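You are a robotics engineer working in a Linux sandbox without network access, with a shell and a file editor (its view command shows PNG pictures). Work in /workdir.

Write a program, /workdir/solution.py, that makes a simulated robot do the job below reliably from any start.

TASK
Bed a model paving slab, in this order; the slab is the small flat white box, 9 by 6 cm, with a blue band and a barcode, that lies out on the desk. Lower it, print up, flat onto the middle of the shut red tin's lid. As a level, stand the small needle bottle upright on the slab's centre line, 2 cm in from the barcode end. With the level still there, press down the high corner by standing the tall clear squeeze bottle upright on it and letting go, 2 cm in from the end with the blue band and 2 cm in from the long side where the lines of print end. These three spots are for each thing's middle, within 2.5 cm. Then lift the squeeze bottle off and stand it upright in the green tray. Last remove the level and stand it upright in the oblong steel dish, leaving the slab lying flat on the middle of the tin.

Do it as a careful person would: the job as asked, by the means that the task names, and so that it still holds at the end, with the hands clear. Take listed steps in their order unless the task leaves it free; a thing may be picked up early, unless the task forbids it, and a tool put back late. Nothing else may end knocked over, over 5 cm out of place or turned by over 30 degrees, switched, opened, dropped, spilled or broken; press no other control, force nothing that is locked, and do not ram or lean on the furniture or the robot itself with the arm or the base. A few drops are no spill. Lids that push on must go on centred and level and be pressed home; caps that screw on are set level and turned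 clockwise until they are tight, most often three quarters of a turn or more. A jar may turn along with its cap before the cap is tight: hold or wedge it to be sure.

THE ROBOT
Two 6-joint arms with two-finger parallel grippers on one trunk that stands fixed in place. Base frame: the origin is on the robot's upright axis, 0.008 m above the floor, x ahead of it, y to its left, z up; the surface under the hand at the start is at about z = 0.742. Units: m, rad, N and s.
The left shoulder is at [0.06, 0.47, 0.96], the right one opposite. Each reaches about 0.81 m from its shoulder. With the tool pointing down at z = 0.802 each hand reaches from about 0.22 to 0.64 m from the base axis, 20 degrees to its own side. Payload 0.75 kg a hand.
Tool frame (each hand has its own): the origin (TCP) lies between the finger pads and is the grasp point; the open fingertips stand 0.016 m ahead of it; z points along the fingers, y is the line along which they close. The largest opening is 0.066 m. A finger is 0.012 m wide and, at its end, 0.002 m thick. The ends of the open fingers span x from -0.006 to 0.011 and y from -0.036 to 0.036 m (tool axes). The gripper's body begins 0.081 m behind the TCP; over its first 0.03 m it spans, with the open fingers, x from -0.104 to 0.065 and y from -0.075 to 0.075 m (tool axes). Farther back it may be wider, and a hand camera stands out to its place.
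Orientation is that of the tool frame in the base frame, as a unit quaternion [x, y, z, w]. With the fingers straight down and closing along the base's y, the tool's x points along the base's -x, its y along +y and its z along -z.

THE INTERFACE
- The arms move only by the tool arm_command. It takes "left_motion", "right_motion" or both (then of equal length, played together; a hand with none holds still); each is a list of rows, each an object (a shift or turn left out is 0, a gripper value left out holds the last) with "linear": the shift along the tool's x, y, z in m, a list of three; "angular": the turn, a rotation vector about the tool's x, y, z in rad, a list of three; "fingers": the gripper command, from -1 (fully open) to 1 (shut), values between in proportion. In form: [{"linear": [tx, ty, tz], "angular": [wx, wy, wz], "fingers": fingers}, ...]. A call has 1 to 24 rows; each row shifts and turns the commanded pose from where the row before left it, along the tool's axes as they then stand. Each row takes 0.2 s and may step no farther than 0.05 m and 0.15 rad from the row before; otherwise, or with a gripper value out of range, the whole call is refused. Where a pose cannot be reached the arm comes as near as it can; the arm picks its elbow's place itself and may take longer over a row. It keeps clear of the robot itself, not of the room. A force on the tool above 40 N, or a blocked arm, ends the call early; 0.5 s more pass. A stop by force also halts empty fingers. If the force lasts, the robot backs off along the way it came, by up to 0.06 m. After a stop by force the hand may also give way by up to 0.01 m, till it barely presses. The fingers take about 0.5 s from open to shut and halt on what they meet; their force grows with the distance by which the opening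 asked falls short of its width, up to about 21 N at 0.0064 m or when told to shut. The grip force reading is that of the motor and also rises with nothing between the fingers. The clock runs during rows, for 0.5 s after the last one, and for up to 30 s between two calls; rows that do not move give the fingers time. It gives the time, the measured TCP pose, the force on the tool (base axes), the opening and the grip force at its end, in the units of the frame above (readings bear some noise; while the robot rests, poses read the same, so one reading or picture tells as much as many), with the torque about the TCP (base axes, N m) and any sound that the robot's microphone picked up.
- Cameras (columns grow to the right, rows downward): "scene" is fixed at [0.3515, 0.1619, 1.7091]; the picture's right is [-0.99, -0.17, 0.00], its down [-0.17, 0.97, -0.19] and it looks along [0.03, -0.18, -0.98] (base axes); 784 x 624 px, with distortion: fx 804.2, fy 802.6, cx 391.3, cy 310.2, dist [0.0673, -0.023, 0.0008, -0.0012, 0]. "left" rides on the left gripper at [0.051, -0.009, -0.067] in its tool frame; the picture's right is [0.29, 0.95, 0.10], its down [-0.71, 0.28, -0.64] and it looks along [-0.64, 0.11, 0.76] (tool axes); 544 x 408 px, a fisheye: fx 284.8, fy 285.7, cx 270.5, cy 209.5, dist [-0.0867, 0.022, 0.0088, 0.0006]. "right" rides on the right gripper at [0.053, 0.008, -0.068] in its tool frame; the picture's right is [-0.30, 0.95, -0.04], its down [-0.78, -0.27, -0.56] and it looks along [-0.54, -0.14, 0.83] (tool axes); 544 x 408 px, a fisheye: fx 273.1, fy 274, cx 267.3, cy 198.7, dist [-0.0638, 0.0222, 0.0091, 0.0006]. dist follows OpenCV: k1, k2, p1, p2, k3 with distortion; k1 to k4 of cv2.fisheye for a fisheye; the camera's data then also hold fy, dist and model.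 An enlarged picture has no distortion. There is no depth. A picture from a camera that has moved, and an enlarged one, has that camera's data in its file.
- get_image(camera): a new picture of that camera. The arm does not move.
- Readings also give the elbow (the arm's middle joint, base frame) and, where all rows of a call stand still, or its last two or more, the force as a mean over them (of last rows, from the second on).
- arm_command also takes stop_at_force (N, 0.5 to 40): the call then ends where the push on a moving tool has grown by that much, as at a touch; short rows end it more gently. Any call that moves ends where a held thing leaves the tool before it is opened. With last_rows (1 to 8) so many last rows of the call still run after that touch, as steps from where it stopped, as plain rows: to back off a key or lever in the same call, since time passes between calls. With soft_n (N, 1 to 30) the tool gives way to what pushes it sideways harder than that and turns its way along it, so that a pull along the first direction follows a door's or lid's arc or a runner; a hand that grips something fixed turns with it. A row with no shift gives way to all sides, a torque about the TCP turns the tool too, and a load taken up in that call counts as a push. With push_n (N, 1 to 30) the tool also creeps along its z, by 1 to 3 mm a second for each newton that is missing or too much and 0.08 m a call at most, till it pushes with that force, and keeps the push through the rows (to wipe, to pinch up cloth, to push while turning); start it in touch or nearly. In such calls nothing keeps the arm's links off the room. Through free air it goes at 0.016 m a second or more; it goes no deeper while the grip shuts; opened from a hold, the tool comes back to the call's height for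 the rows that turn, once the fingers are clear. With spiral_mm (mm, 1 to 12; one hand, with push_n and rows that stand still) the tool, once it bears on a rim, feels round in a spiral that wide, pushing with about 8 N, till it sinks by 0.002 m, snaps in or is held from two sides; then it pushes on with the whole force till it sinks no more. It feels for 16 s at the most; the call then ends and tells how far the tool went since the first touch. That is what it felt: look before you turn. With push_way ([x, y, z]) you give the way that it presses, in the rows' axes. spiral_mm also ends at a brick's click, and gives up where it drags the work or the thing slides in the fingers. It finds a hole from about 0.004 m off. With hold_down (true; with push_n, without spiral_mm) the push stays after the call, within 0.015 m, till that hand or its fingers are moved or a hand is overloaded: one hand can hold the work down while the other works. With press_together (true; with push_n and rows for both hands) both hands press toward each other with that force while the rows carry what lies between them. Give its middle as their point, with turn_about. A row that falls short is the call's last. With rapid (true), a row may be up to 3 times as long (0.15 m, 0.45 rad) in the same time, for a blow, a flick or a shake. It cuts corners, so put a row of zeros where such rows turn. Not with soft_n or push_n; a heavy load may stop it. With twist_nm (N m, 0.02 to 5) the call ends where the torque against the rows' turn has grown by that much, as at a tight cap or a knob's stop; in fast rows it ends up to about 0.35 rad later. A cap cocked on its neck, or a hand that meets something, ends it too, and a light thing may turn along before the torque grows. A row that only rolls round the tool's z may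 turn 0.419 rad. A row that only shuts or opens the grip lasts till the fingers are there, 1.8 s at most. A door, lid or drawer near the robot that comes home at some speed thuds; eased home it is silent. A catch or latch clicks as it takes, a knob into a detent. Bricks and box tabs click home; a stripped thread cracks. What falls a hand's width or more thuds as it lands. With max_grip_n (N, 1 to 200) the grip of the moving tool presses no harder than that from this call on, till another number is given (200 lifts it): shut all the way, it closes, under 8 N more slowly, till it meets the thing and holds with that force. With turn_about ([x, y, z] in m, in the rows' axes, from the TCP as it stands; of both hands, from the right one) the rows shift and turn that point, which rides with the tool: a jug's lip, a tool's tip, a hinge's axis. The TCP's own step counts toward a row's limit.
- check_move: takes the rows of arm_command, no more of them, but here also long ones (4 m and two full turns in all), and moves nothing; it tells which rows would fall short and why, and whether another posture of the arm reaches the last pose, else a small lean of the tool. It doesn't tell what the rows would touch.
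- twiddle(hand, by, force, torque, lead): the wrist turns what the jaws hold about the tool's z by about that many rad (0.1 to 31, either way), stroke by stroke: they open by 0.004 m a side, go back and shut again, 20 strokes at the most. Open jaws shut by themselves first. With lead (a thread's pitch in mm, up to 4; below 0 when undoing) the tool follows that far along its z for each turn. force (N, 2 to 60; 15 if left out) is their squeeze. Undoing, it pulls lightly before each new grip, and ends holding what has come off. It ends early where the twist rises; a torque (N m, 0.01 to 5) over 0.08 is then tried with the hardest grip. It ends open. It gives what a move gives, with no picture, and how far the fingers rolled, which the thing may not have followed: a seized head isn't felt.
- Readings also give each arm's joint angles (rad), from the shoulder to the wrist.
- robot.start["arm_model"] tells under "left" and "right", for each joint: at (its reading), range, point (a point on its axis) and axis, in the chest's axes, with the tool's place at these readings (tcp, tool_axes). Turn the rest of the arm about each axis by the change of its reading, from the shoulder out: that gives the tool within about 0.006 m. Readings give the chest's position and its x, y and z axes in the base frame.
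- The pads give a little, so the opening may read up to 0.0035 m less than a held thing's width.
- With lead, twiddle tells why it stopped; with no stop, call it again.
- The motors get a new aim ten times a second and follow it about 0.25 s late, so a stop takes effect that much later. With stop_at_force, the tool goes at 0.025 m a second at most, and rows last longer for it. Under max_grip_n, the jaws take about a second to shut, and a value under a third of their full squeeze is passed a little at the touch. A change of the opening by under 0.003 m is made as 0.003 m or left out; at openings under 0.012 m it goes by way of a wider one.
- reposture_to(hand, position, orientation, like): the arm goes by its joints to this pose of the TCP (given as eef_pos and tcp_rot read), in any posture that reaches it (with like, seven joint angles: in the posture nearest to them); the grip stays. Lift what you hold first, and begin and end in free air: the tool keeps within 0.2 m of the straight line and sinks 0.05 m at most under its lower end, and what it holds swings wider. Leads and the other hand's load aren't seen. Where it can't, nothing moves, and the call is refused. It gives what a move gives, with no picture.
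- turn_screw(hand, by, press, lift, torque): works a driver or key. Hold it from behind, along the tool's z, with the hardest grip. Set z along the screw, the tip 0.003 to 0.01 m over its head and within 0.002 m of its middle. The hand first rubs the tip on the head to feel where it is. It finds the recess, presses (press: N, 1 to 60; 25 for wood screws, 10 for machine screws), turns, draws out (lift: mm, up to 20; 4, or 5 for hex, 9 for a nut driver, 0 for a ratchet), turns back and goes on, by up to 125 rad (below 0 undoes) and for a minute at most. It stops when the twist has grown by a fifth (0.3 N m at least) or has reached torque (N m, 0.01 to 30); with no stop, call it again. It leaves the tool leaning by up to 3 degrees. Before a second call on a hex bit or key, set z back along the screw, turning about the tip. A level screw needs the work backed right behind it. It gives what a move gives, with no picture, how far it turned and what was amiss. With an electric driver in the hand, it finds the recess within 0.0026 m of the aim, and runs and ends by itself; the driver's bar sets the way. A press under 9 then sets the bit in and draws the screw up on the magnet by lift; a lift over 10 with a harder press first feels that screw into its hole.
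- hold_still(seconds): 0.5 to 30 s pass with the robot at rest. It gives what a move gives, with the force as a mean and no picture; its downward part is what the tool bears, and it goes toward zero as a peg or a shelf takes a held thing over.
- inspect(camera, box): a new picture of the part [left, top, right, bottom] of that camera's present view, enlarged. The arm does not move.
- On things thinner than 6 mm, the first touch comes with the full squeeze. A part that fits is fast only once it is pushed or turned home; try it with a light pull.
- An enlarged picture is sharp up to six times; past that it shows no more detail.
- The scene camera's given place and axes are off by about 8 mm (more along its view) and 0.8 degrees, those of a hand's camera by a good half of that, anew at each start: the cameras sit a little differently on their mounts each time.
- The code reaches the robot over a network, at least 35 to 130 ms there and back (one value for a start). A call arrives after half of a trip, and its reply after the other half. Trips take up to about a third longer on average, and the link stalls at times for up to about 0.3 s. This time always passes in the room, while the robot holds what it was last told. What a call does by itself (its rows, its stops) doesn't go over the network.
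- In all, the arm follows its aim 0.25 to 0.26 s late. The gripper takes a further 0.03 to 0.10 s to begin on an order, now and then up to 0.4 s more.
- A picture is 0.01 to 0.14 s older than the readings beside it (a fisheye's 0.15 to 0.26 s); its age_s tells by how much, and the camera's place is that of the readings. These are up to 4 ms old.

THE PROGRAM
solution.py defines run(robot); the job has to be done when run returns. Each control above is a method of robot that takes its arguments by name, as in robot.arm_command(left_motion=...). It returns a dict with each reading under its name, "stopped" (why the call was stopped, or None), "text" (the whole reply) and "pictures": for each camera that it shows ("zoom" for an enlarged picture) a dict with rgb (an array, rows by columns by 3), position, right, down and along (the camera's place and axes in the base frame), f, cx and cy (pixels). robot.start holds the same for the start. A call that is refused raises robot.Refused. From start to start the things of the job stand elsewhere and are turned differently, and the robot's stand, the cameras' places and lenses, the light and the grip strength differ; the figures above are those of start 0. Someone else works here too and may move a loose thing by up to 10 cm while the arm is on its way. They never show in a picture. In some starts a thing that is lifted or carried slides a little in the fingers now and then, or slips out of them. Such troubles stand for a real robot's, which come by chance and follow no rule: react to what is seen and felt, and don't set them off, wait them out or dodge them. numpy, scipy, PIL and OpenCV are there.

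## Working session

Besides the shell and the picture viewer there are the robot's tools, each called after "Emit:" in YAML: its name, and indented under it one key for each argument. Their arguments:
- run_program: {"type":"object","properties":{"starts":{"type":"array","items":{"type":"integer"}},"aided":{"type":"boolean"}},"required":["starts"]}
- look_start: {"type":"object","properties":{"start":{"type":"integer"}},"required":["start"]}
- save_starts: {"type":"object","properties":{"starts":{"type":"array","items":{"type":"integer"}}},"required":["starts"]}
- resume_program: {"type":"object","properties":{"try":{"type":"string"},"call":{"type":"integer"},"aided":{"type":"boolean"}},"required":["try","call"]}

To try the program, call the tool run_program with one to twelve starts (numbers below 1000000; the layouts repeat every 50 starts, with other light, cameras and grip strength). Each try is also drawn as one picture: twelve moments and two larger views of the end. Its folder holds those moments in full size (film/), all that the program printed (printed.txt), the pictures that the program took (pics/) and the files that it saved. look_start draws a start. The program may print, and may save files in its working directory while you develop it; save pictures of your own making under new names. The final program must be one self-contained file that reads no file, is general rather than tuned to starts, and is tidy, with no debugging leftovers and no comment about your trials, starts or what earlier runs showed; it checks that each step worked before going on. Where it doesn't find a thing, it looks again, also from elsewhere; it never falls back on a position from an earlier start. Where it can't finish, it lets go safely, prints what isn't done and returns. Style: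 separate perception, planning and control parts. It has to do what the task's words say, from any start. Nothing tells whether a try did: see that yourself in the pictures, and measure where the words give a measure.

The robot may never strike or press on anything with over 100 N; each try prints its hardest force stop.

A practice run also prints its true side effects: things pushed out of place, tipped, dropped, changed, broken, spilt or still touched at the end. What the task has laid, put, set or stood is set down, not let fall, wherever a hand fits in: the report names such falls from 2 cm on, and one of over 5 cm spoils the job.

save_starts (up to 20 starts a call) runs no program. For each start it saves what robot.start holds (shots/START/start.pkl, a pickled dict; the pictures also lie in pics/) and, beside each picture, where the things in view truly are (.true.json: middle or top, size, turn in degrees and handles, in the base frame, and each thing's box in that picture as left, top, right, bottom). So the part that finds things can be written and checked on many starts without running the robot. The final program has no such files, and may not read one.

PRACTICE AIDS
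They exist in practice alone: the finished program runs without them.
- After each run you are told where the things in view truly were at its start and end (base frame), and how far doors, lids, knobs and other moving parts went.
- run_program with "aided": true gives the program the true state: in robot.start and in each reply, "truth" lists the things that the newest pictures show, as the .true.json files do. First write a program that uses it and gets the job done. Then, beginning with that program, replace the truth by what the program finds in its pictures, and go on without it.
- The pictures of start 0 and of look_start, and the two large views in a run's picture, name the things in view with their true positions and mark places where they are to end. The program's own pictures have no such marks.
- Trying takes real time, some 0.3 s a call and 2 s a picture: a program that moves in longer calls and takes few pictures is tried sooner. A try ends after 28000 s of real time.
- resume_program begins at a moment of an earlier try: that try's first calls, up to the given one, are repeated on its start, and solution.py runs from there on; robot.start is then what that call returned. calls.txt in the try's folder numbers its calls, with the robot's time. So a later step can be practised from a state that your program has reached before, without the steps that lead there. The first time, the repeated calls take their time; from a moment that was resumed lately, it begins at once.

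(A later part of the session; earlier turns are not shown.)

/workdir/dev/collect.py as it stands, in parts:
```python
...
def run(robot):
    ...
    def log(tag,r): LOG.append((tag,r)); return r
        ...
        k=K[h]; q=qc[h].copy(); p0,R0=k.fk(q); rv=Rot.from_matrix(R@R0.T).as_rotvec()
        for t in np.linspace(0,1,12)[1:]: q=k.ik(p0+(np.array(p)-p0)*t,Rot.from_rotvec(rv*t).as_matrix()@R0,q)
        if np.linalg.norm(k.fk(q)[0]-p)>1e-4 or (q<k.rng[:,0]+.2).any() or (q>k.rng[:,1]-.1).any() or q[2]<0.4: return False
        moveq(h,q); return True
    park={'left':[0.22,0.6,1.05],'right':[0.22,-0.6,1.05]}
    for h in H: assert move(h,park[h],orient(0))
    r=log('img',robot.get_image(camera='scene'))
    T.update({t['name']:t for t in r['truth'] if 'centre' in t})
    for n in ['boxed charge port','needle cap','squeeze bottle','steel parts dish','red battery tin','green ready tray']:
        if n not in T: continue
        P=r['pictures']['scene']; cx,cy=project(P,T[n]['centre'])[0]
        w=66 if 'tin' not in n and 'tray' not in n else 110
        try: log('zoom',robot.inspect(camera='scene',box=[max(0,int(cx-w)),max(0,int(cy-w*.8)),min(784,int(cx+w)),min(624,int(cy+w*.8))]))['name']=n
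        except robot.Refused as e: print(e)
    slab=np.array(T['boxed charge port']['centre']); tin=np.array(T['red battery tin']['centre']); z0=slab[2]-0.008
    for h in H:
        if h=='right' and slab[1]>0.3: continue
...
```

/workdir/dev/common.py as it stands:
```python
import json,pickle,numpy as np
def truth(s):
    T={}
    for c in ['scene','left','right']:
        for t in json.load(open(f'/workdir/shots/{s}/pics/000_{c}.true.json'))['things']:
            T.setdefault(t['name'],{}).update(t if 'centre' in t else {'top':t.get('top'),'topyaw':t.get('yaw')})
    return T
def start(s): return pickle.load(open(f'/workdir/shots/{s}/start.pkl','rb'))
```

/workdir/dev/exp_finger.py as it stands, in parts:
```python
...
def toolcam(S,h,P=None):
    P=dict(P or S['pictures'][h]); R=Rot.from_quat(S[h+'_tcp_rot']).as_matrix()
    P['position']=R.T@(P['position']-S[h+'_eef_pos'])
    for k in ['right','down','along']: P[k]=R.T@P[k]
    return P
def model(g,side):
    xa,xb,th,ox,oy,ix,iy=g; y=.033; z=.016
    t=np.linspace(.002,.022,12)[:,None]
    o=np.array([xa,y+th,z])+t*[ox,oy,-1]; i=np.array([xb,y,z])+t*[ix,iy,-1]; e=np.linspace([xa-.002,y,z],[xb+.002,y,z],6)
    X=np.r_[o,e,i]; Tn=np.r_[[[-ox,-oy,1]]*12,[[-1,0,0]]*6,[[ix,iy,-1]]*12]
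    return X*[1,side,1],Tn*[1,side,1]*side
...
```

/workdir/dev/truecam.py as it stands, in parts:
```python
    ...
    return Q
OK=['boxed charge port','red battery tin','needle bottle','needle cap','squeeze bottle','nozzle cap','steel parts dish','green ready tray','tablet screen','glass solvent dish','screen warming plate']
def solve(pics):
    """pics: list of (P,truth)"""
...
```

View /workdir/view/a.png

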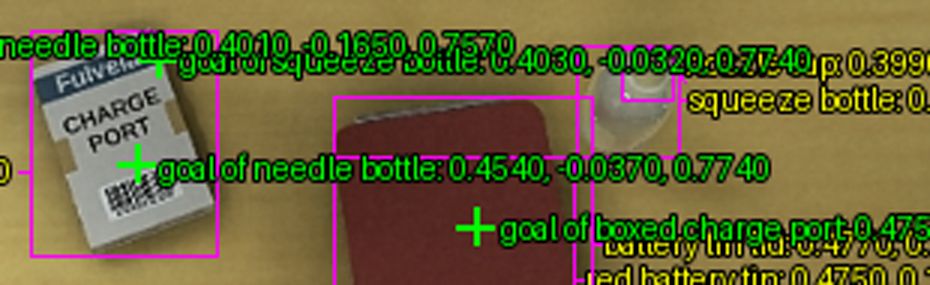

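```bash
mkdir -p /workdir/src && cd /workdir && cat > src/1_shapes.py <<'E'
"""Bed a model paving slab on the red tin, level it, press it and clear up.

Perception matches the outlines of the things in the pictures and fuses them in
one filter, which also calibrates the cameras and the arms. Planning picks an
arm, a grip and a path that keep clear of everything. Control drives the soft
joints by their readings. The job checks each step before it takes the next.

The world frame is the base frame, raised so that the desk lies at z = 0.
"""
from collections import namedtuple

import cv2
import numpy as np
from numpy.linalg import inv, norm
from scipy.ndimage import gaussian_filter1d
from scipy.spatial.transform import Rotation


# =============================================================================
# Geometry: poses are 4 x 4 matrices
# =============================================================================

def pose(position=(0, 0, 0), rotation=None):
    matrix = np.eye(4)
    matrix[:3, 3] = position
    if rotation is not None:
        matrix[:3, :3] = rotation
    return matrix


def turn(x=0.0, y=0.0, z=0.0):
    """The pose that only turns, by this rotation vector."""
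    return pose(rotation=cv2.Rodrigues(np.array([x, y, z], float))[0])


def shift(x=0.0, y=0.0, z=0.0):
    return pose((x, y, z))


def nudge(change):
    """The pose of a shift and a rotation vector, six numbers in all."""
    return shift(*change[:3]) @ turn(*change[3:])


def spun(place, angle):
    """A pose turned about the upright through its own origin."""
    return pose(place[:3, 3], turn(z=angle)[:3, :3] @ place[:3, :3])


def carry(place, points):
    return np.asarray(points) @ place[:3, :3].T + place[:3, 3]


def rotation_vector(place):
    return Rotation.from_matrix(place[:3, :3]).as_rotvec()


def heading(place):
    """A pose's turn about the upright, as told by its y axis."""
    return np.arctan2(-place[0, 1], place[1, 1])


def wrapped(angle):
    return (angle + np.pi) % (2 * np.pi) - np.pi


def unit(vectors):
    return vectors / np.maximum(norm(vectors, axis=-1, keepdims=True), 1e-12)


def circle(count):
    angles = np.arange(count) * 2 * np.pi / count
    return np.c_[np.cos(angles), np.sin(angles), np.zeros(count)]


def grid(*axes):
    return np.stack(np.meshgrid(*axes, indexing='ij'), -1).reshape(-1, len(axes))


def disc(radius, step):
    """Points of a square grid within a radius of the origin."""
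    line = np.arange(-(radius // step), radius // step + 1) * step
    points = grid(line, line)
    return points[norm(points, axis=1) <= radius]


def joined(first, second):
    """Signed distance to a solid from its signed distances along two square directions."""
    outside = np.hypot(np.maximum(first, 0), np.maximum(second, 0))
    return outside + np.minimum(np.maximum(first, second), 0)


UP = np.array([0.0, 0.0, 1.0])


# =============================================================================
# Shapes: each has its origin in the middle of its foot
# =============================================================================

def outward(points, tangents, sides, eye):
    """Directions that leave an outline squarely, as seen from the eye."""
    normals = unit(np.cross(points - eye, tangents))
    return normals * np.sign(np.sum(normals * sides, axis=1, keepdims=True))


class Box:
    """A flat thing with an oblong outline."""

    def __init__(self, name, colour, half, height, corner, floor=None, foot=0.0, inset=0.0):
        self.name, self.colour, self.contrast = name, colour, 0.45
        self.half, self.height, self.corner = np.array(half), height, corner
        self.floor = height if floor is None else floor  # where things stand on or in it
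        self.foot, self.inset = foot, inset  # where its colour ends on the sides in view
        self.width = 2 * min(half)
        self.sides = np.repeat(circle(4).round(), 12, axis=0)
        self.tangents = np.cross(UP, self.sides)
        along = np.tile(np.linspace(-1, 1, 12), 4)[:, None] * self.tangents
        self.rim = self.sides * [*half, 0] + along * [*(self.half - corner), 0]
        self.hull = np.r_[self.rim, self.rim + height * UP]

    def outline(self, eye):
        facing = np.sum((eye - self.rim) * self.sides, axis=1, keepdims=True) > 0
        points = self.rim + np.where(facing, self.foot * UP - self.inset * self.sides, self.height * UP)
        return points, outward(points, self.tangents, self.sides, eye)

    def beside(self, points):
        """Level distance of points from the footprint."""
        over = np.abs(points[..., :2]) - self.half + self.corner
        return joined(over[..., 0], over[..., 1]) - self.corner

    def distance(self, points):
        beside = self.beside(points)
        wall = joined(np.abs(beside), points[..., 2] - self.height)
        return np.minimum(wall, joined(beside, points[..., 2] - self.floor))


class Bottle:
    """A stack of cylinders (foot, top, radius), of which the last is a thin spout."""

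    def __init__(self, name, parts, grip_height, tether=()):
        self.name, self.colour, self.contrast = name, 'pale', 0.22
        self.parts, self.grip_height = parts, grip_height
        self.tether = np.reshape(tether, (-1, 3))
        self.width, self.height = 2 * parts[0][2], parts[-1][1]
        rings = [circle(10) * radius + z * UP for foot, top, radius in parts for z in (foot, top)]
        self.hull = np.concatenate(rings + [self.tether])

    def outline(self, eye):
        found = []
        for foot, top, radius in self.parts[:-1]:
            sides = circle(24)
            facing = sides @ eye > radius
            for z, end_facing in ((foot, eye[2] < foot), (top, eye[2] > top)):
                found += [(side * radius + z * UP, (-side[1], side[0], 0), side)
                          for side in sides[facing != end_facing]]
            away = np.hypot(*eye[:2])
            if away > radius:
                count = int((top - foot) * away / norm(eye - top * UP) / (0.26 * radius))
                for angle in np.arctan2(eye[1], eye[0]) + np.arccos(radius / away) * np.array([-1, 1]):
                    side = np.array([np.cos(angle), np.sin(angle), 0])
                    found += [(side * radius + z * UP, UP, side) for z in np.linspace(foot, top, count)]
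        points, tangents, sides = np.array(found).transpose(1, 0, 2)
        normals = outward(points, tangents, sides, eye)
        past = unit(points - eye)[:, None] * np.linspace(-0.1, 0.1, 41)[:, None]
        free = self.body_distance((points + 0.001 * normals)[:, None] + past).min(axis=1) > 0
        return points[free], normals[free]

    def beside(self, points):
        return norm(points[..., :2], axis=-1) - self.width / 2

    def body_distance(self, points):
        away, z = np.hypot(points[..., 0], points[..., 1]), points[..., 2]
        return np.min([joined(away - radius, np.maximum(foot - z, z - top))
                       for foot, top, radius in self.parts], axis=0)

    def distance(self, points):
        return np.min([self.body_distance(points)]
                      + [norm(points - knot, axis=-1) for knot in self.tether], axis=0)


SLAB = Box('slab', 'pale', (0.030, 0.045), 0.016, corner=0.003)
TIN = Box('red tin', 'red', (0.049, 0.065), 0.038, corner=0.013, inset=0.001)
DISH = Box('steel dish', 'pale', (0.040, 0.030), 0.012, corner=0.010, floor=0.001, foot=0.011)
TRAY = Box('green tray', 'green', (0.060, 0.090), 0.020, corner=0.009, floor=0.0015, inset=0.002)
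LEVEL = Bottle('needle bottle', [(0.0005, 0.034, 0.0095), (0.034, 0.052, 0.008), (0.052, 0.077, 0.002)],
               grip_height=0.014,
               tether=[(-0.004, 0.012, 0.042), (-0.012, 0.0175, 0.0405), (-0.020, 0.021, 0.038),
                       (-0.030, 0.0215, 0.0325), (-0.040, 0.020, 0.027), (-0.049, 0.019, 0.0215),
                       (-0.056, 0.019, 0.016)])
PRESS = Bottle('squeeze bottle', [(0.001, 0.061, 0.019), (0.061, 0.068, 0.016), (0.068, 0.088, 0.010),
                                  (0.088, 0.115, 0.003)], grip_height=0.032)
THINGS = (TIN, TRAY, SLAB, DISH, PRESS, LEVEL)

FULL_OPENING = 0.066
FINGERTIPS = np.array([0.0035, 0.0, 0.016])  # midway between the fingers' ends, in the tool frame


class Fingertip:
    """The outline of one open finger's end as the hand's camera sees it, in the tool frame."""
    colour, contrast = 'dark', 0.6

    def __init__(self, side):
        back = np.linspace(0.002, 0.022, 10)[:, None]
        outer, inner, mirror = np.array([0.21, 0.39, -1]), np.array([-0.19, 0, -1]), [1, side, 1]
        self.points = np.r_[[0.0086, 0.036, 0.016] + back * outer,
                            np.linspace([0.0066, 0.0337, 0.016], [0.0006, 0.0337, 0.016], 5),
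                            [-0.0014, 0.0337, 0.016] + back * inner] * mirror
        self.tangents = np.repeat([outer, [1, 0, 0], inner], (10, 5, 10), axis=0) * mirror
        self.sides = np.repeat([[0, 1, 0], UP, [-1, 0, 0]], (10, 5, 10), axis=0) * mirror

    def outline(self, eye):
        return self.points, outward(self.points, self.tangents, self.sides, eye)


def finger_points(side, opening):
    """Points along the edges of one finger, which widens toward the gripper's body."""
    back, across, out = grid([0, 0.008, 0.016, 0.028, 0.04, 0.055, 0.07, 0.085, 0.097], [-1, 0, 1], [0, 1]).T
    return FINGERTIPS + np.c_[across * (0.005 + 0.23 * back),
                              side * (opening / 2 + out * (0.003 + 0.41 * back)), -back]


BODY_POINTS = np.concatenate([
    grid([-0.03, 0, 0.03], np.linspace(-0.075, 0.075, 9), [-0.081]),  # palm
    grid([-0.04, 0, 0.04], [-0.1, -0.085, 0.085, 0.1], [-0.105]),  # the fingers' rails
    grid([-0.104, -0.085, -0.065, -0.045], [-0.035, -0.012, 0.012, 0.035], [-0.081, -0.13]),  # motor
    circle(8) * 0.045 - 0.15 * UP, circle(8) * 0.045 - 0.2 * UP])  # wrist


def hand_points(lens, opening):
    """Points all over a gripper whose camera has the pose lens, in the tool frame."""
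    housing = carry(lens, grid([-0.013, 0, 0.013], [-0.013, 0, 0.013], [-0.024, 0.002]))
    return np.r_[finger_points(1, opening), finger_points(-1, opening), BODY_POINTS, housing]


class Linkage:
    """An arm's geometry, with the angles: swing, upper arm, elbow, forearm roll, wrist, tool roll."""
    LOW = np.array([-2.9, -1.2, 0.36, -1.5, 0.25, -2.9])
    HIGH = np.array([2.9, 1.35, 2.7, 1.5, 2.12, 2.9])

    def __init__(self, model, chest):
        points = np.array(model['point'])
        self.shoulder = points[1] + chest
        self.upper, self.fore = norm(points[3] - points[1]), norm(points[5] - points[3])
        self.hand = norm(np.array(model['tcp']) - points[5])

    def frames(self, angles):
        """The poses of the elbow, the wrist and the tool."""
        swing, upper, elbow, twist, wrist, roll = angles
        at_elbow = pose(self.shoulder) @ turn(z=swing) @ turn(y=upper) @ shift(z=self.upper)
        at_wrist = at_elbow @ turn(y=elbow) @ shift(z=self.fore)
        return at_elbow, at_wrist, at_wrist @ turn(z=twist) @ turn(y=wrist) @ turn(z=roll) @ shift(z=self.hand)

    def tool(self, angles):
        return self.frames(angles)[2]

    def angles(self, tool):
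        x, y, z = tool[:3, 3] - self.hand * tool[:3, 2] - self.shoulder
        bend = (x * x + y * y + z * z - self.upper ** 2 - self.fore ** 2) / (2 * self.upper * self.fore)
        elbow = np.arccos(np.clip(bend, -1, 1))
        swing = np.arctan2(y, x)
        upper = (np.arctan2(np.hypot(x, y), z)
                 - np.arctan2(self.fore * np.sin(elbow), self.upper + self.fore * np.cos(elbow)))
        rest = turn(y=-upper - elbow) @ turn(z=-swing) @ tool
        return np.array([swing, upper, elbow, np.arctan2(rest[1, 2], rest[0, 2]),
                         np.arccos(np.clip(rest[2, 2], -1, 1)), np.arctan2(rest[2, 1], -rest[2, 0])])

    def allows(self, angles):
        return bool(np.all(angles > self.LOW) and np.all(angles < self.HIGH))


E
cat > src/2_vision.py <<'E'
# =============================================================================
# Perception: outlines in one picture
# =============================================================================

class View:
    """A picture with its lens, and maps of how its colours differ from the bare desk's."""

    def __init__(self, picture, eye, reading=None, shrink=1):
        self.eye, self.reading = eye, reading
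        axes = np.c_[picture['right'], picture['down'], picture['along']]
        self.told = pose(picture['position'], Rotation.from_matrix(axes).as_matrix())
        self.fisheye, self.distortion = picture.get('model') == 'fisheye', picture.get('dist')
        self.focal = np.array([picture['f'], picture.get('fy', picture['f'])]) / shrink
        self.centre = (np.array([picture['cx'], picture['cy']]) + 0.5) / shrink - 0.5
        rgb = cv2.resize(np.float32(picture['rgb']), None, fx=1 / shrink, fy=1 / shrink,
                         interpolation=cv2.INTER_AREA)
        self.size = np.array(rgb.shape[1::-1])
        red, green, blue = np.log(cv2.GaussianBlur(rgb, (0, 0), 0.7) + 8).transpose(2, 0, 1)
        light = (red + green + blue) / 3
        cool = blue - (red + green) / 2
        warm = red - green + cool / 4
        desk = np.abs(warm) <= max(0.22, np.percentile(np.abs(warm), 5))
        desk &= light >= np.percentile(light[desk], 80) - 0.7
        desk &= cool <= np.percentile(cool[desk], 5) + 0.22
        light, cool, warm = (value - np.median(value[desk]) for value in (light, cool, warm))
        self.maps = {'rgb': rgb, 'dark': -light, 'red': warm / 0.6, 'green': -warm / 0.4,
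                     'pale': cool / 0.45 - np.abs(warm) / 0.35, 'blue': blue - red,
                     'hidden': np.zeros_like(light)}
        if self.fisheye:
            field = np.zeros_like(light)
            cv2.fillConvexPoly(field, np.int32(self.pixels(circle(36) + 0.55 * UP)), 1.0)
            self.maps['hidden'] = 1 - field

    def pixels(self, points):
        """Where points of the camera's frame show in the picture."""
        x, y, z = np.moveaxis(points, -1, 0)
        if self.fisheye:
            away = np.maximum(np.hypot(x, y), 1e-9)
            angle = np.minimum(np.arctan2(away, z), 1.6)
            scale = angle * np.polyval([*self.distortion[::-1], 1], angle * angle) / away
            x, y = x * scale, y * scale
        else:
            x, y = np.clip([x, y] / np.maximum(z, 1e-3), -1, 1)
            if self.distortion is not None:
                k1, k2, p1, p2, k3 = self.distortion
                square = x * x + y * y
                scale = 1 + square * (k1 + square * (k2 + square * k3)) + 2 * (p1 * y + p2 * x)
                x, y = x * scale + p2 * square, y * scale + p1 * square
        return np.stack([x, y], -1) * self.focal + self.centre

    def sample(self, name, pixels):
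        """A map's values at pixels; beyond the picture everything counts as hidden."""
        source, rows = self.maps[name], np.float32(pixels).reshape(-1, pixels.shape[-2], 2)
        border = cv2.BORDER_CONSTANT if name == 'hidden' else cv2.BORDER_REPLICATE
        values = cv2.remap(source, rows, None, cv2.INTER_LINEAR, borderMode=border, borderValue=1.0)
        return values.reshape(pixels.shape[:-1] + source.shape[2:])

    def hide(self, points, margin):
        """Mark what lies behind a convex body, given in the camera's frame, as hidden."""
        hull = cv2.convexHull(np.int32(self.pixels(points)))
        cv2.fillConvexPoly(self.maps['hidden'], hull, 1.0)
        cv2.polylines(self.maps['hidden'], [hull], True, 1.0, 2 * margin + 1)


class Sighting:
    """The edges that were found along a shape's outline in one view."""

    def __init__(self, view, shape, seen, points, pixels, normals, visible, support):
        self.view, self.shape = view, shape
        self.seen = seen  # the shape's pose in the camera's frame
        self.points, self.pixels, self.normals = points, pixels, normals
        self.visible = visible  # the share of the outline that is in view
        self.support = support  # the share of that which shows an edge
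        per_side = 0.3 + 0.0003 * view.focal[0] / norm(seen[:3, 3])
        spread = (0.25 * np.eye(len(points)) + 0.16
                  + per_side ** 2 * np.exp(4 * (normals @ normals.T - 1)))
        self.weights = inv(np.linalg.cholesky(spread))

    @property
    def strength(self):
        return self.visible * self.support

    def misfit(self, seen):
        """How far the edges lie off the outline at a pose, in standard deviations."""
        off = self.view.pixels(carry(seen, self.points)) - self.pixels
        return self.weights @ np.sum(off * self.normals, axis=1)


def outline_score(view, shape, seen, shifts, gap=0.003):
    """How well a shape's outline fits when it is shifted in the camera's frame, 1 at best."""
    points, normals = shape.outline(inv(seen)[:3, 3])
    probes = carry(seen, [points - gap * normals, points + gap * normals])
    pixels = view.pixels(np.float32(probes) + np.float32(shifts)[:, None, None])
    values = view.sample(shape.colour, pixels)
    contrast = np.clip((values[:, 0] - values[:, 1]) / shape.contrast, -1, 1)
    return np.where(view.sample('hidden', pixels).max(axis=1) > 0, 0.3, contrast).mean(axis=1)


def scan(view, camera, shape, rest, spots, turns, count=1):
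    """The best distinct poses of a shape that rests at one of the spots, in one of the turns."""
    to_camera = inv(camera)
    tile = 0.15 * (camera[2, 3] - rest[2, 3])
    _, groups = np.unique(np.round(spots / tile), axis=0, return_inverse=True)
    found = []
    for group in np.unique(groups):
        near = spots[groups.ravel() == group]
        middle = near.mean(axis=0)
        for angle in turns:
            seen = to_camera @ shift(*middle) @ turn(z=angle) @ rest
            scores = outline_score(view, shape, seen, (near - middle) @ to_camera[:3, :2].T)
            found.append((scores.max(), shift(*near[scores.argmax()]) @ turn(z=angle) @ rest))
    best = []
    for score, place in sorted(found, key=lambda item: -item[0]):
        if score > 0.4 and len(best) < count and all(norm((place - other)[:2, 3]) > 0.02 for other in best):
            best.append(place)
    return best


def find_edges(view, shape, pixels, normals, reach):
    """Offsets along the normals of the edges where a shape's colour ends, and which are real."""
    steps = np.arange(-reach - 4, reach + 4.01, 0.5)
    line = pixels[:, None] + steps[:, None] * normals[:, None]
    colour, rows = view.sample(shape.colour, line), np.arange(len(pixels))
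    slope = -gaussian_filter1d(colour, 2.5, axis=1, order=1)
    peak = np.where(np.abs(steps) <= reach, slope * (1 - 0.4 * (steps / reach) ** 2), -np.inf).argmax(axis=1)
    peak = np.clip(peak, 7, len(steps) - 8)
    real = colour[rows, peak - 7] - colour[rows, peak + 7] > 0.55 * shape.contrast
    if not isinstance(shape, Bottle):  # an opaque edge is placed best by all three colours
        slope = norm(gaussian_filter1d(view.sample('rgb', line), 1.4, axis=1, order=1), axis=2)
        peak = np.where(np.abs(steps - steps[peak, None]) <= 1.5, slope, 0).argmax(axis=1)
    before, at, after = (slope[rows, peak + k] for k in (-1, 0, 1))
    fraction = np.clip((after - before) / np.maximum(4 * at - 2 * before - 2 * after, 1e-9), -0.5, 0.5)
    return steps[peak] + 0.5 * fraction, real


def lock_on(view, shape, seen, freedom=(0.01, 0.01, 0.006, 0.04, 0.04, 0.1)):
    """Fit a shape's pose in the camera's frame to the edges near it; None without enough of them."""
    freedom = np.array(freedom)
    for reach in (0.005, 0.003, 0.002):
        points, directions = shape.outline(inv(seen)[:3, 3])
        pixels = view.pixels(carry(seen, points))
        across = view.pixels(carry(seen, points + 0.001 * directions)) - pixels
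        normals, per_metre = unit(across), 1000 * np.median(norm(across, axis=1))
        offsets, real = find_edges(view, shape, pixels, normals, np.clip(reach * per_metre, 2.5, 3000 * reach))
        in_view = view.sample('hidden', np.array([pixels - 4 * normals, pixels + 4 * normals])).max(axis=0) == 0
        real &= in_view
        if real.sum() < 10:
            return None
        slopes = np.array([np.sum((view.pixels(carry(seen @ nudge(1e-3 * change), points)) - pixels) * normals, 1)
                           for change in np.diag(freedom)]).T * 1e3
        tolerance, change = 0.9 + 0.0005 * per_metre, np.zeros(6)
        for scale in tolerance * np.array([4, 2, 1, 0.7, 0.5]):
            weighted = slopes.T * real / (1 + ((offsets - slopes @ change) / scale) ** 2) / tolerance ** 2
            change = np.linalg.solve(weighted @ slopes + 3 * np.eye(6), weighted @ offsets)
        seen = seen @ nudge(change * freedom)
    good = real & (np.abs(offsets - slopes @ change) < tolerance)
    if good.sum() < 10:
        return None
    edges = pixels + offsets[:, None] * normals
    return Sighting(view, shape, seen, points[good], edges[good], normals[good],
                    in_view.mean(), good.sum() / in_view.sum())


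def band_contrast(view, seen):
    """How much bluer the slab's +y end is than its other end."""
    band = grid(np.linspace(-0.026, 0.026, 14), np.linspace(0.028, 0.039, 5), [SLAB.height])
    blue = view.sample('blue', view.pixels(carry(seen, [band, band * [1, -1, 1]])))
    return np.subtract(*np.percentile(blue, 75, axis=1))


def tether_turn(view, seen):
    """The turn about its axis at which the needle bottle's tether shows best, and how clearly."""
    knots = LEVEL.tether[1:]
    knots = np.r_[knots, (knots[1:] + knots[:-1]) / 2]
    angles, scores = np.radians(np.arange(0, 360, 2)), []
    for angle in angles:
        points = carry(seen @ turn(z=angle), knots)
        aside = 0.004 * unit(np.cross(points, points[5] - points[0]))
        pixels = view.pixels(np.array([points, points - aside, points + aside]))
        on, *off = view.sample('pale', pixels)
        ridge = np.clip((on - np.max(off, axis=0)) / 0.15, -0.3, 1)
        scores.append(np.mean(ridge * (view.sample('hidden', pixels[0]) == 0)))
    return angles[np.argmax(scores)], max(scores)


def looks_right(sighting):
    """Whether the inside of an outline suits the thing that it is taken for."""
    view, shape, seen = sighting.view, sighting.shape, sighting.seen
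    if shape is SLAB:
        return sighting.visible < 0.9 or abs(band_contrast(view, seen)) > 0.07
    if shape is DISH:
        return sighting.visible < 0.9 or abs(band_contrast(view, seen @ turn(z=np.pi / 2) @ shift(z=-0.004))) < 0.25
    if isinstance(shape, Bottle):
        inside, outside = view.sample('dark', sighting.pixels + [-3 * sighting.normals, 3 * sighting.normals])
        return np.median(inside - outside) < 0.35
    return True


def sight(view, camera, shape, rest, spots, turns, count=1):
    """Sightings of a shape at the best of the given spots and turns, the strongest first."""
    found = [lock_on(view, shape, inv(camera) @ place)
             for place in scan(view, camera, shape, rest, spots, turns, count)]
    found = [each for each in found if each and each.support > 0.55 and each.visible > 0.3 and looks_right(each)]
    return sorted(found, key=lambda each: -each.strength)


def sight_fingertips(view, seen):
    """Sightings of both open fingers, with the tool near the pose seen; none unless both are clear."""
    found = []
    for tip in (Fingertip(1), Fingertip(-1)):
        shifts = np.pad(disc(0.018, 0.0006), ((0, 0), (0, 1)))
        best = shifts[outline_score(view, tip, seen, shifts, gap=0.001).argmax()]
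        found.append(lock_on(view, tip, shift(*best) @ seen, (0.002, 0.002, 0.002, 0.03, 0.03, 0.03)))
    return found if all(each and each.strength > 0.8 for each in found) else []


class DeskMap:
    """Where the desk is bare, cluttered or taken by a dark block, as the scene camera shows it."""
    STEP = 0.004
    CORNER = np.array([-0.3, -1.3])
    SHAPE = (325, 650)

    def __init__(self, view, camera):
        self.view, self.camera = view, camera
        self.spots = self.CORNER + self.STEP * np.moveaxis(np.indices(self.SHAPE), 0, -1)
        pixels = view.pixels(carry(inv(camera), np.pad(self.spots, ((0, 0), (0, 0), (0, 1)))))
        pale, red, dark, hidden = (view.sample(name, pixels) for name in ('pale', 'red', 'dark', 'hidden'))
        self.bare = (pale < 0.55) & (np.abs(red) < 0.25) & (dark < 0.9) & (hidden == 0)
        self.top = np.zeros(self.SHAPE, np.uint8)
        wide = cv2.findNonZero(self.opened(self.bare, 0.03))
        if wide is not None:
            cv2.fillConvexPoly(self.top, cv2.convexHull(wide), 1)
        self.dark = (dark > 1.0) & (hidden == 0)
        self.gaps = {}
        self.leave_out({})

    def opened(self, mask, size):
        """A mask without its parts that are narrower than size."""
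        brush = cv2.getStructuringElement(cv2.MORPH_ELLIPSE, (int(size / self.STEP) | 1,) * 2)
        return cv2.morphologyEx(np.uint8(mask), cv2.MORPH_OPEN, brush)

    def depth(self, mask):
        """How far each cell lies inside a mask."""
        return self.STEP * np.minimum(cv2.distanceTransform(np.uint8(mask), cv2.DIST_L2, 5), 1000)

    def likely_spots(self, shape):
        """The spots on the desk at which a shape's middle may be."""
        near_desk = self.depth(self.top == 0) < 0.03
        if isinstance(shape, Bottle):
            return self.spots[near_desk]
        covered = self.depth(~self.bare) / shape.width
        return self.spots[near_desk & (covered > 0.25) & (covered < 0.9)]

    def leave_out(self, places):
        """Work out the distances to everything but the things at these places."""
        known = np.zeros(self.SHAPE, np.uint8)
        eye = self.camera[:3, 3]
        for shape, place in places.items():
            points = carry(place, shape.hull)
            shadow = eye[:2] + (points - eye)[:, :2] * eye[2] / (eye[2] - points[:, 2:])
            cv2.fillConvexPoly(known, cv2.convexHull(np.int32((shadow - self.CORNER) / self.STEP)[:, ::-1]), 1)
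        known = self.depth(known == 0) < 0.012
        other = ~self.bare & ~known & (self.depth(self.top) > 0.012)
        self.gaps = {'block': self.depth(self.opened(other & self.dark, 0.04) == 0),
                     'clutter': self.depth(self.opened(other, 0.02) == 0),
                     'room': self.depth((self.bare | known) & (self.top > 0))}

    def gap(self, kind, points):
        """Level distance of points to the nearest 'block', 'clutter' or end of free 'room'."""
        cells = np.clip(np.round((points[..., :2] - self.CORNER) / self.STEP), 0, np.subtract(self.SHAPE, 1))
        return self.gaps[kind][tuple(np.moveaxis(cells.astype(int), -1, 0))]


# =============================================================================
# Perception: one estimate from all pictures
# =============================================================================

class World:
    """A Kalman filter over the things' places and the errors of the cameras and the arms."""
    DRIFT = np.array([0.0012] * 3 + [0.004] * 3)  # what an arm's error varies by with posture
    LOOSE = np.array([0.1, 0.1, 0.5])

    def __init__(self, linkages):
        self.linkages = linkages
        spreads = {'desk': [0.015], 'scene': [0.008, 0.008, 0.013, 0.013, 0.013, 0.008]}
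        spreads.update({shape: self.LOOSE for shape in THINGS})
        for hand in linkages:
            spreads[hand, 'joints'] = [0.01, 0.004, 0.004, 0.035, 0.033, 0.03]
            spreads[hand, 'stand'] = [0.003, 0.003, 0.0015, 0.003, 0.003, 0.003]
            spreads[hand, 'lens'] = [0.005] * 3 + [0.006] * 3
            spreads[hand, 'drift'] = self.DRIFT
        ends = np.cumsum([len(spread) for spread in spreads.values()])
        self.slots = {key: np.arange(end - len(spread), end) for (key, spread), end in zip(spreads.items(), ends)}
        self.state = np.zeros(ends[-1])
        self.state[self.slots['desk']] = 0.75  # a usual desk's height, until the cameras have measured it
        self.spread = np.diag(np.concatenate(list(spreads.values())) ** 2)
        self.rests = {}  # how each known thing rests: its height and its posture
        self.last_reading = {}
        self.desk = None

    def part(self, key, state=None):
        return (self.state if state is None else state)[self.slots[key]]

    def stand(self, hand, state=None):
        shoulder = self.linkages[hand].shoulder
        return (pose(shoulder - self.part('desk', state) * UP)
                @ nudge(self.part((hand, 'stand'), state)) @ pose(-shoulder))

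    def tool(self, hand, angles, state=None):
        """Where a tool truly is when its arm reads these angles."""
        tool = self.linkages[hand].tool(angles + self.part((hand, 'joints'), state))
        return self.stand(hand, state) @ tool @ nudge(self.part((hand, 'drift'), state))

    def angles(self, hand, tool):
        """The angles that an arm reads when its tool truly is at this pose."""
        tool = inv(self.stand(hand)) @ tool @ inv(nudge(self.part((hand, 'drift'))))
        return self.linkages[hand].angles(tool) - self.part((hand, 'joints'))

    def lens(self, view, state=None):
        """A hand's camera in its tool's frame, or the scene camera in the base frame."""
        told = view.told if view.eye == 'scene' else inv(view.reading) @ view.told
        error = self.part('scene' if view.eye == 'scene' else (view.eye, 'lens'), state)
        return pose(told[:3, 3] + error[:3], turn(*error[3:])[:3, :3] @ told[:3, :3])

    def camera(self, view, state=None):
        if view.eye == 'scene':
            return pose(-self.part('desk', state) * UP) @ self.lens(view, state)
        return self.tool(view.eye, self.linkages[view.eye].angles(view.reading), state) @ self.lens(view, state)

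    def place(self, shape, state=None):
        x, y, angle = self.part(shape, state)
        return shift(x, y) @ turn(z=angle) @ self.rests[shape]

    def places(self):
        return {shape: self.place(shape) for shape in self.rests}

    def put(self, shape, place, spread=LOOSE):
        """Forget where a thing was, and take it to be near this place."""
        angle = heading(place)
        self.state[self.slots[shape]] = [*place[:2, 3], angle]
        self.rests[shape] = turn(z=-angle) @ shift(*-place[:2, 3]) @ place
        self.spread = self.loosened(self.spread, shape, spread)

    def lose(self, shape):
        self.rests.pop(shape, None)

    def loosened(self, spread, shape, by=LOOSE):
        spread, slots = spread.copy(), self.slots[shape]
        spread[slots, :] = spread[:, slots] = 0
        spread[slots, slots] = np.square(by)
        if isinstance(shape, Bottle) and self.rests[shape][2, 2] > 0.9:
            spread[slots[2], slots[2]] = 1e-8  # a round outline tells no turn
        return spread

    def absorb(self, view, sightings):
        """Fuse one view's sightings; gives the things that were confirmed and those that had moved."""
        if view.eye != 'scene':
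            self.let_drift(view)
        sightings, spread, moved = list(sightings), self.spread, set()
        while sightings:
            surprise, state, new_spread = self.fuse(view, sightings, spread)
            suspects = [each for each in sightings if each.shape in THINGS]
            if surprise < 22 + 7 * len(sightings) or not suspects:
                self.state, self.spread = state, new_spread
                break
            odd = min(suspects, key=lambda one: self.fuse(view, [s for s in sightings if s is not one], spread)[0])
            if odd.shape not in moved and odd.strength > 0.6:
                moved.add(odd.shape)
            else:
                moved.discard(odd.shape)
                sightings.remove(odd)
            spread = self.spread
            for shape in moved:
                spread = self.loosened(spread, shape)
        return {each.shape for each in sightings}, moved

    def let_drift(self, view):
        step = inv(self.last_reading.get(view.eye, view.reading)) @ view.reading
        self.last_reading[view.eye] = view.reading
        kept = np.exp(-0.02 - norm(step[:3, 3]) / 0.3 - norm(rotation_vector(step)) / 2)
        slots = self.slots[view.eye, 'drift']
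        self.state[slots] *= kept
        self.spread[slots, :] *= kept
        self.spread[:, slots] *= kept
        self.spread[slots, slots] += (1 - kept ** 2) * self.DRIFT ** 2

    def fuse(self, view, sightings, spread):
        """An iterated Kalman update: how surprising the sightings are, the new state and its spread."""
        if not sightings:
            return 0.0, self.state, spread

        def misfit(state):
            to_camera = inv(self.camera(view, state))
            return np.concatenate([each.misfit(to_camera @ self.place(each.shape, state) if each.shape in THINGS
                                               else inv(self.lens(view, state))) for each in sightings])

        keys = ['scene'] if view.eye == 'scene' else [(view.eye, k) for k in ('joints', 'stand', 'lens', 'drift')]
        keys += ['desk'] + [each.shape for each in sightings if each.shape in THINGS]
        slots = np.concatenate([self.slots[key] for key in keys])
        state = self.state
        for _ in range(5):
            off = misfit(state)
            slopes = np.array([misfit(state + 1e-6 * step) - off for step in np.eye(len(state))[slots]]).T / 1e-6
            news = slopes @ (state - self.state)[slots] - off
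            shared = spread[:, slots] @ slopes.T
            weights = inv(slopes @ shared[slots] + np.eye(len(off)))
            state, before = self.state + shared @ weights @ news, state
            if np.abs(state - before).max() < 1e-3:
                break
        surprise = news @ weights @ news - sum(np.sum(each.misfit(each.seen) ** 2) for each in sightings)
        spread = spread - shared @ weights @ shared.T
        return surprise, state, (spread + spread.T) / 2


E
cat > dev/t_scene.py <<'E'
import sys,time; sys.path.insert(0,'/workdir/dev')
from common import *; from tile import tile
exec(open('/workdir/src/1_shapes.py').read()+open('/workdir/src/2_vision.py').read())
NAME={SLAB:'boxed charge port',TIN:'red battery tin',DISH:'steel parts dish',TRAY:'green ready tray',PRESS:'squeeze bottle',LEVEL:'needle bottle'}
for s in map(int,sys.argv[1:]):
    S=start(s);T=truth(s); v=View(S['pictures']['scene'],'scene'); W=World({}); cam=W.camera(v); t0=time.time(); D=DeskMap(v,cam); out='%2d '%s
    for sh in THINGS:
        t=T[NAME[sh]]; c=np.array(t.get('centre') or t['top'])
        if sh is LEVEL: c=c+turn(z=np.radians(t['yaw']))[:3,:3]@[.0245,-.0063,0]
        sp=D.likely_spots(sh); sp=sp[np.min([norm(sp-[.06,y],axis=1) for y in (.47,-.47)],0)<.78]
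        f=sight(v,cam,sh,np.eye(4),sp,[0] if isinstance(sh,Bottle) else np.radians(np.arange(0,180,6)),4)
        out+='| %s '%sh.name[:3]+' '.join('%s%.2f'%('*' if norm((cam@e.seen)[:2,3]-c[:2])<.045 else '',e.strength) for e in f).ljust(16)
    print(out,round(time.time()-t0,1))
E
export OMP_NUM_THREADS=1; python3 dev/t_scene.py $(seq 0 19) > /tmp/a & python3 dev/t_scene.py $(seq 20 39) > /tmp/b; wait; cat /tmp/a /tmp/b | sed 's/  */ /g'
```

```text
 0 | red *1.00 0.35 0.33 | gre *0.69 | sla *0.75 | ste *0.88 | squ *1.00 | nee *1.00 0.62 3.9
 1 | red *0.83 0.50 0.46 | gre *1.00 | sla *0.81 | ste *0.94 0.75 0.69 0.60| squ *0.79 | nee *1.00 0.58 3.6
 2 | red *0.98 0.46 0.40 | gre *0.92 | sla *0.92 | ste *0.98 0.67 0.67 | squ *0.98 | nee *1.00 3.0
 3 | red *0.71 0.50 0.44 | gre *0.96 | sla 0.67 | ste *0.94 0.75 0.75 | squ *0.88 | nee *1.00 4.0
 4 | red | gre *0.96 | sla *0.96 0.46 | ste *0.96 0.71 0.67 0.58| squ *0.85 | nee *1.00 0.71 3.4
 5 | red *0.83 0.73 0.50 | gre *0.83 | sla *0.73 0.46 | ste *0.90 0.75 | squ *0.87 | nee *1.00 0.62 0.56 3.4
 6 | red *0.83 0.25 | gre *0.92 0.42 *0.42| sla *0.75 0.60 | ste *1.00 0.75 0.56 | squ *1.00 | nee *1.00 0.76 0.66 0.59 4.1
 7 | red *0.92 0.42 0.38 0.33| gre *1.00 *0.56 | sla *0.94 | ste *0.98 | squ *0.98 0.60 | nee *1.00 0.74 2.9
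 8 | red *0.98 0.31 0.31 | gre *0.88 | sla *0.96 0.62 0.50 | ste *1.00 0.75 0.69 0.60| squ *0.97 | nee *1.00 0.63 0.59 4.1
 9 | red *0.75 0.29 0.25 | gre *0.92 | sla *0.88 0.44 | ste *1.00 0.75 0.75 0.60| squ *1.00 0.58 | nee *1.00 5.1
10 | red 0.33 0.31 | gre *0.69 *0.38 | sla | ste *0.96 0.73 0.71 | squ *0.92 0.59 | nee *1.00 3.5
11 | red 0.42 0.42 0.31 | gre *0.83 | sla *0.60 0.46 | ste *1.00 0.75 0.71 0.62| squ *0.97 | nee *0.95 0.68 4.6
12 | red *1.00 0.35 | gre *0.75 | sla *0.96 0.69 | ste *0.94 0.65 0.50 | squ *0.93 | nee *0.82 0.63 0.58 3.9
13 | red | gre *0.94 | sla *0.79 0.60 | ste *0.94 0.60 0.56 | squ *0.98 | nee *0.97 0.75 0.62 0.61 2.5
14 | red *0.94 0.29 0.25 | gre *1.00 *0.42 *0.42| sla *0.96 0.33 | ste *1.00 0.75 0.75 0.65| squ *0.96 | nee *0.98 0.70 0.66 3.3
15 | red *0.75 0.29 0.25 | gre *0.90 *0.38 | sla *0.75 0.58 | ste *1.00 0.75 0.71 | squ *0.96 | nee *0.96 0.58 0.56 4.1
16 | red | gre *0.71 | sla *0.98 | ste *0.98 0.77 0.75 | squ *0.71 | nee *0.97 4.4
17 | red *0.79 | gre *0.94 | sla *0.73 0.58 | ste *0.98 0.67 0.58 | squ *1.00 | nee *1.00 0.74 3.8
18 | red *0.60 | gre 0.48 0.40 0.31 | sla *0.96 0.65 | ste *0.98 0.75 0.75 | squ | nee *1.00 0.58 5.6
19 | red *0.56 | gre *0.96 | sla *0.92 0.44 | ste *0.98 0.62 0.50 | squ *0.63 | nee *1.00 0.62 3.3
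20 | red *0.77 | gre *0.62 | sla *0.71 | ste *0.94 | squ *0.89 | nee *1.00 0.68 0.67 3.8
21 | red *1.00 0.38 0.35 0.29| gre *0.81 | sla *0.96 0.52 | ste *0.81 0.75 0.71 0.65| squ *0.83 | nee *1.00 0.68 0.58 0.57 6.0
22 | red *1.00 0.50 0.50 | gre *0.81 | sla *0.96 | ste *0.98 0.71 | squ *0.96 0.60 | nee *1.00 0.70 0.57 2.4
23 | red 0.23 | gre *0.92 | sla *0.77 | ste *1.00 0.71 | squ *0.96 | nee *1.00 3.0
24 | red *0.77 0.42 0.35 | gre *0.83 | sla *1.00 0.44 | ste 0.75 *0.71 0.69 | squ *0.92 | nee *1.00 0.57 0.57 3.2
25 | red *0.92 | gre *0.94 0.65 0.25 | sla *0.92 0.46 | ste *0.92 0.67 0.50 | squ *0.95 | nee *1.00 0.74 0.61 0.57 3.9
26 | red *1.00 0.50 0.48 | gre *0.79 | sla *0.96 0.60 | ste *0.98 0.75 0.62 0.58| squ *1.00 | nee *1.00 3.8
27 | red *0.90 | gre *0.92 *0.67 | sla *0.94 | ste *1.00 0.69 | squ *1.00 | nee *1.00 0.62 3.3
28 | red | gre *0.81 0.29 | sla *0.94 | ste *0.92 | squ *0.96 | nee *1.00 3.4
29 | red 0.50 0.50 | gre *0.88 | sla *0.94 | ste *0.65 | squ *0.95 | nee *1.00 0.71 4.0
30 | red 0.35 0.33 0.31 | gre *0.75 *0.40 | sla *0.83 0.60 0.46 0.46| ste *1.00 0.71 0.60 | squ *0.96 | nee *1.00 0.55 3.8
31 | red *1.00 0.50 | gre *0.62 | sla *0.94 | ste *1.00 0.75 0.73 0.69| squ *0.67 | nee *1.00 0.65 2.4
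32 | red *1.00 0.42 0.35 | gre *0.90 *0.60 | sla *0.94 0.62 | ste *0.94 0.75 | squ *0.85 | nee *1.00 0.62 0.61 5.0
33 | red *0.71 | gre *0.98 | sla *0.83 | ste *0.96 0.67 | squ *0.65 | nee *1.00 2.7
34 | red *0.77 0.29 | gre *0.79 | sla *0.92 0.50 | ste *1.00 0.67 0.60 0.52| squ *0.82 | nee *1.00 3.6
35 | red *0.60 | gre *1.00 *0.62 | sla *0.92 0.42 | ste *1.00 0.75 0.65 | squ *0.95 | nee *1.00 0.76 3.9
36 | red *1.00 0.46 0.40 | gre *0.73 | sla *0.94 0.60 | ste *0.94 0.67 | squ | nee *1.00 0.68 3.4
37 | red *1.00 0.38 0.33 0.25| gre *0.90 | sla *0.96 0.60 0.46 | ste *0.98 0.73 | squ *0.93 | nee *1.00 0.78 3.6
38 | red *0.77 0.71 | gre *0.98 *0.65 0.58| sla *0.94 0.75 | ste *0.94 0.73 | squ *0.79 | nee *1.00 0.59 3.7
39 | red *0.62 0.48 | gre *0.96 | sla *0.90 0.60 | ste *1.00 0.69 0.67 | squ *0.82 | nee *1.00 0.59 3.5
```

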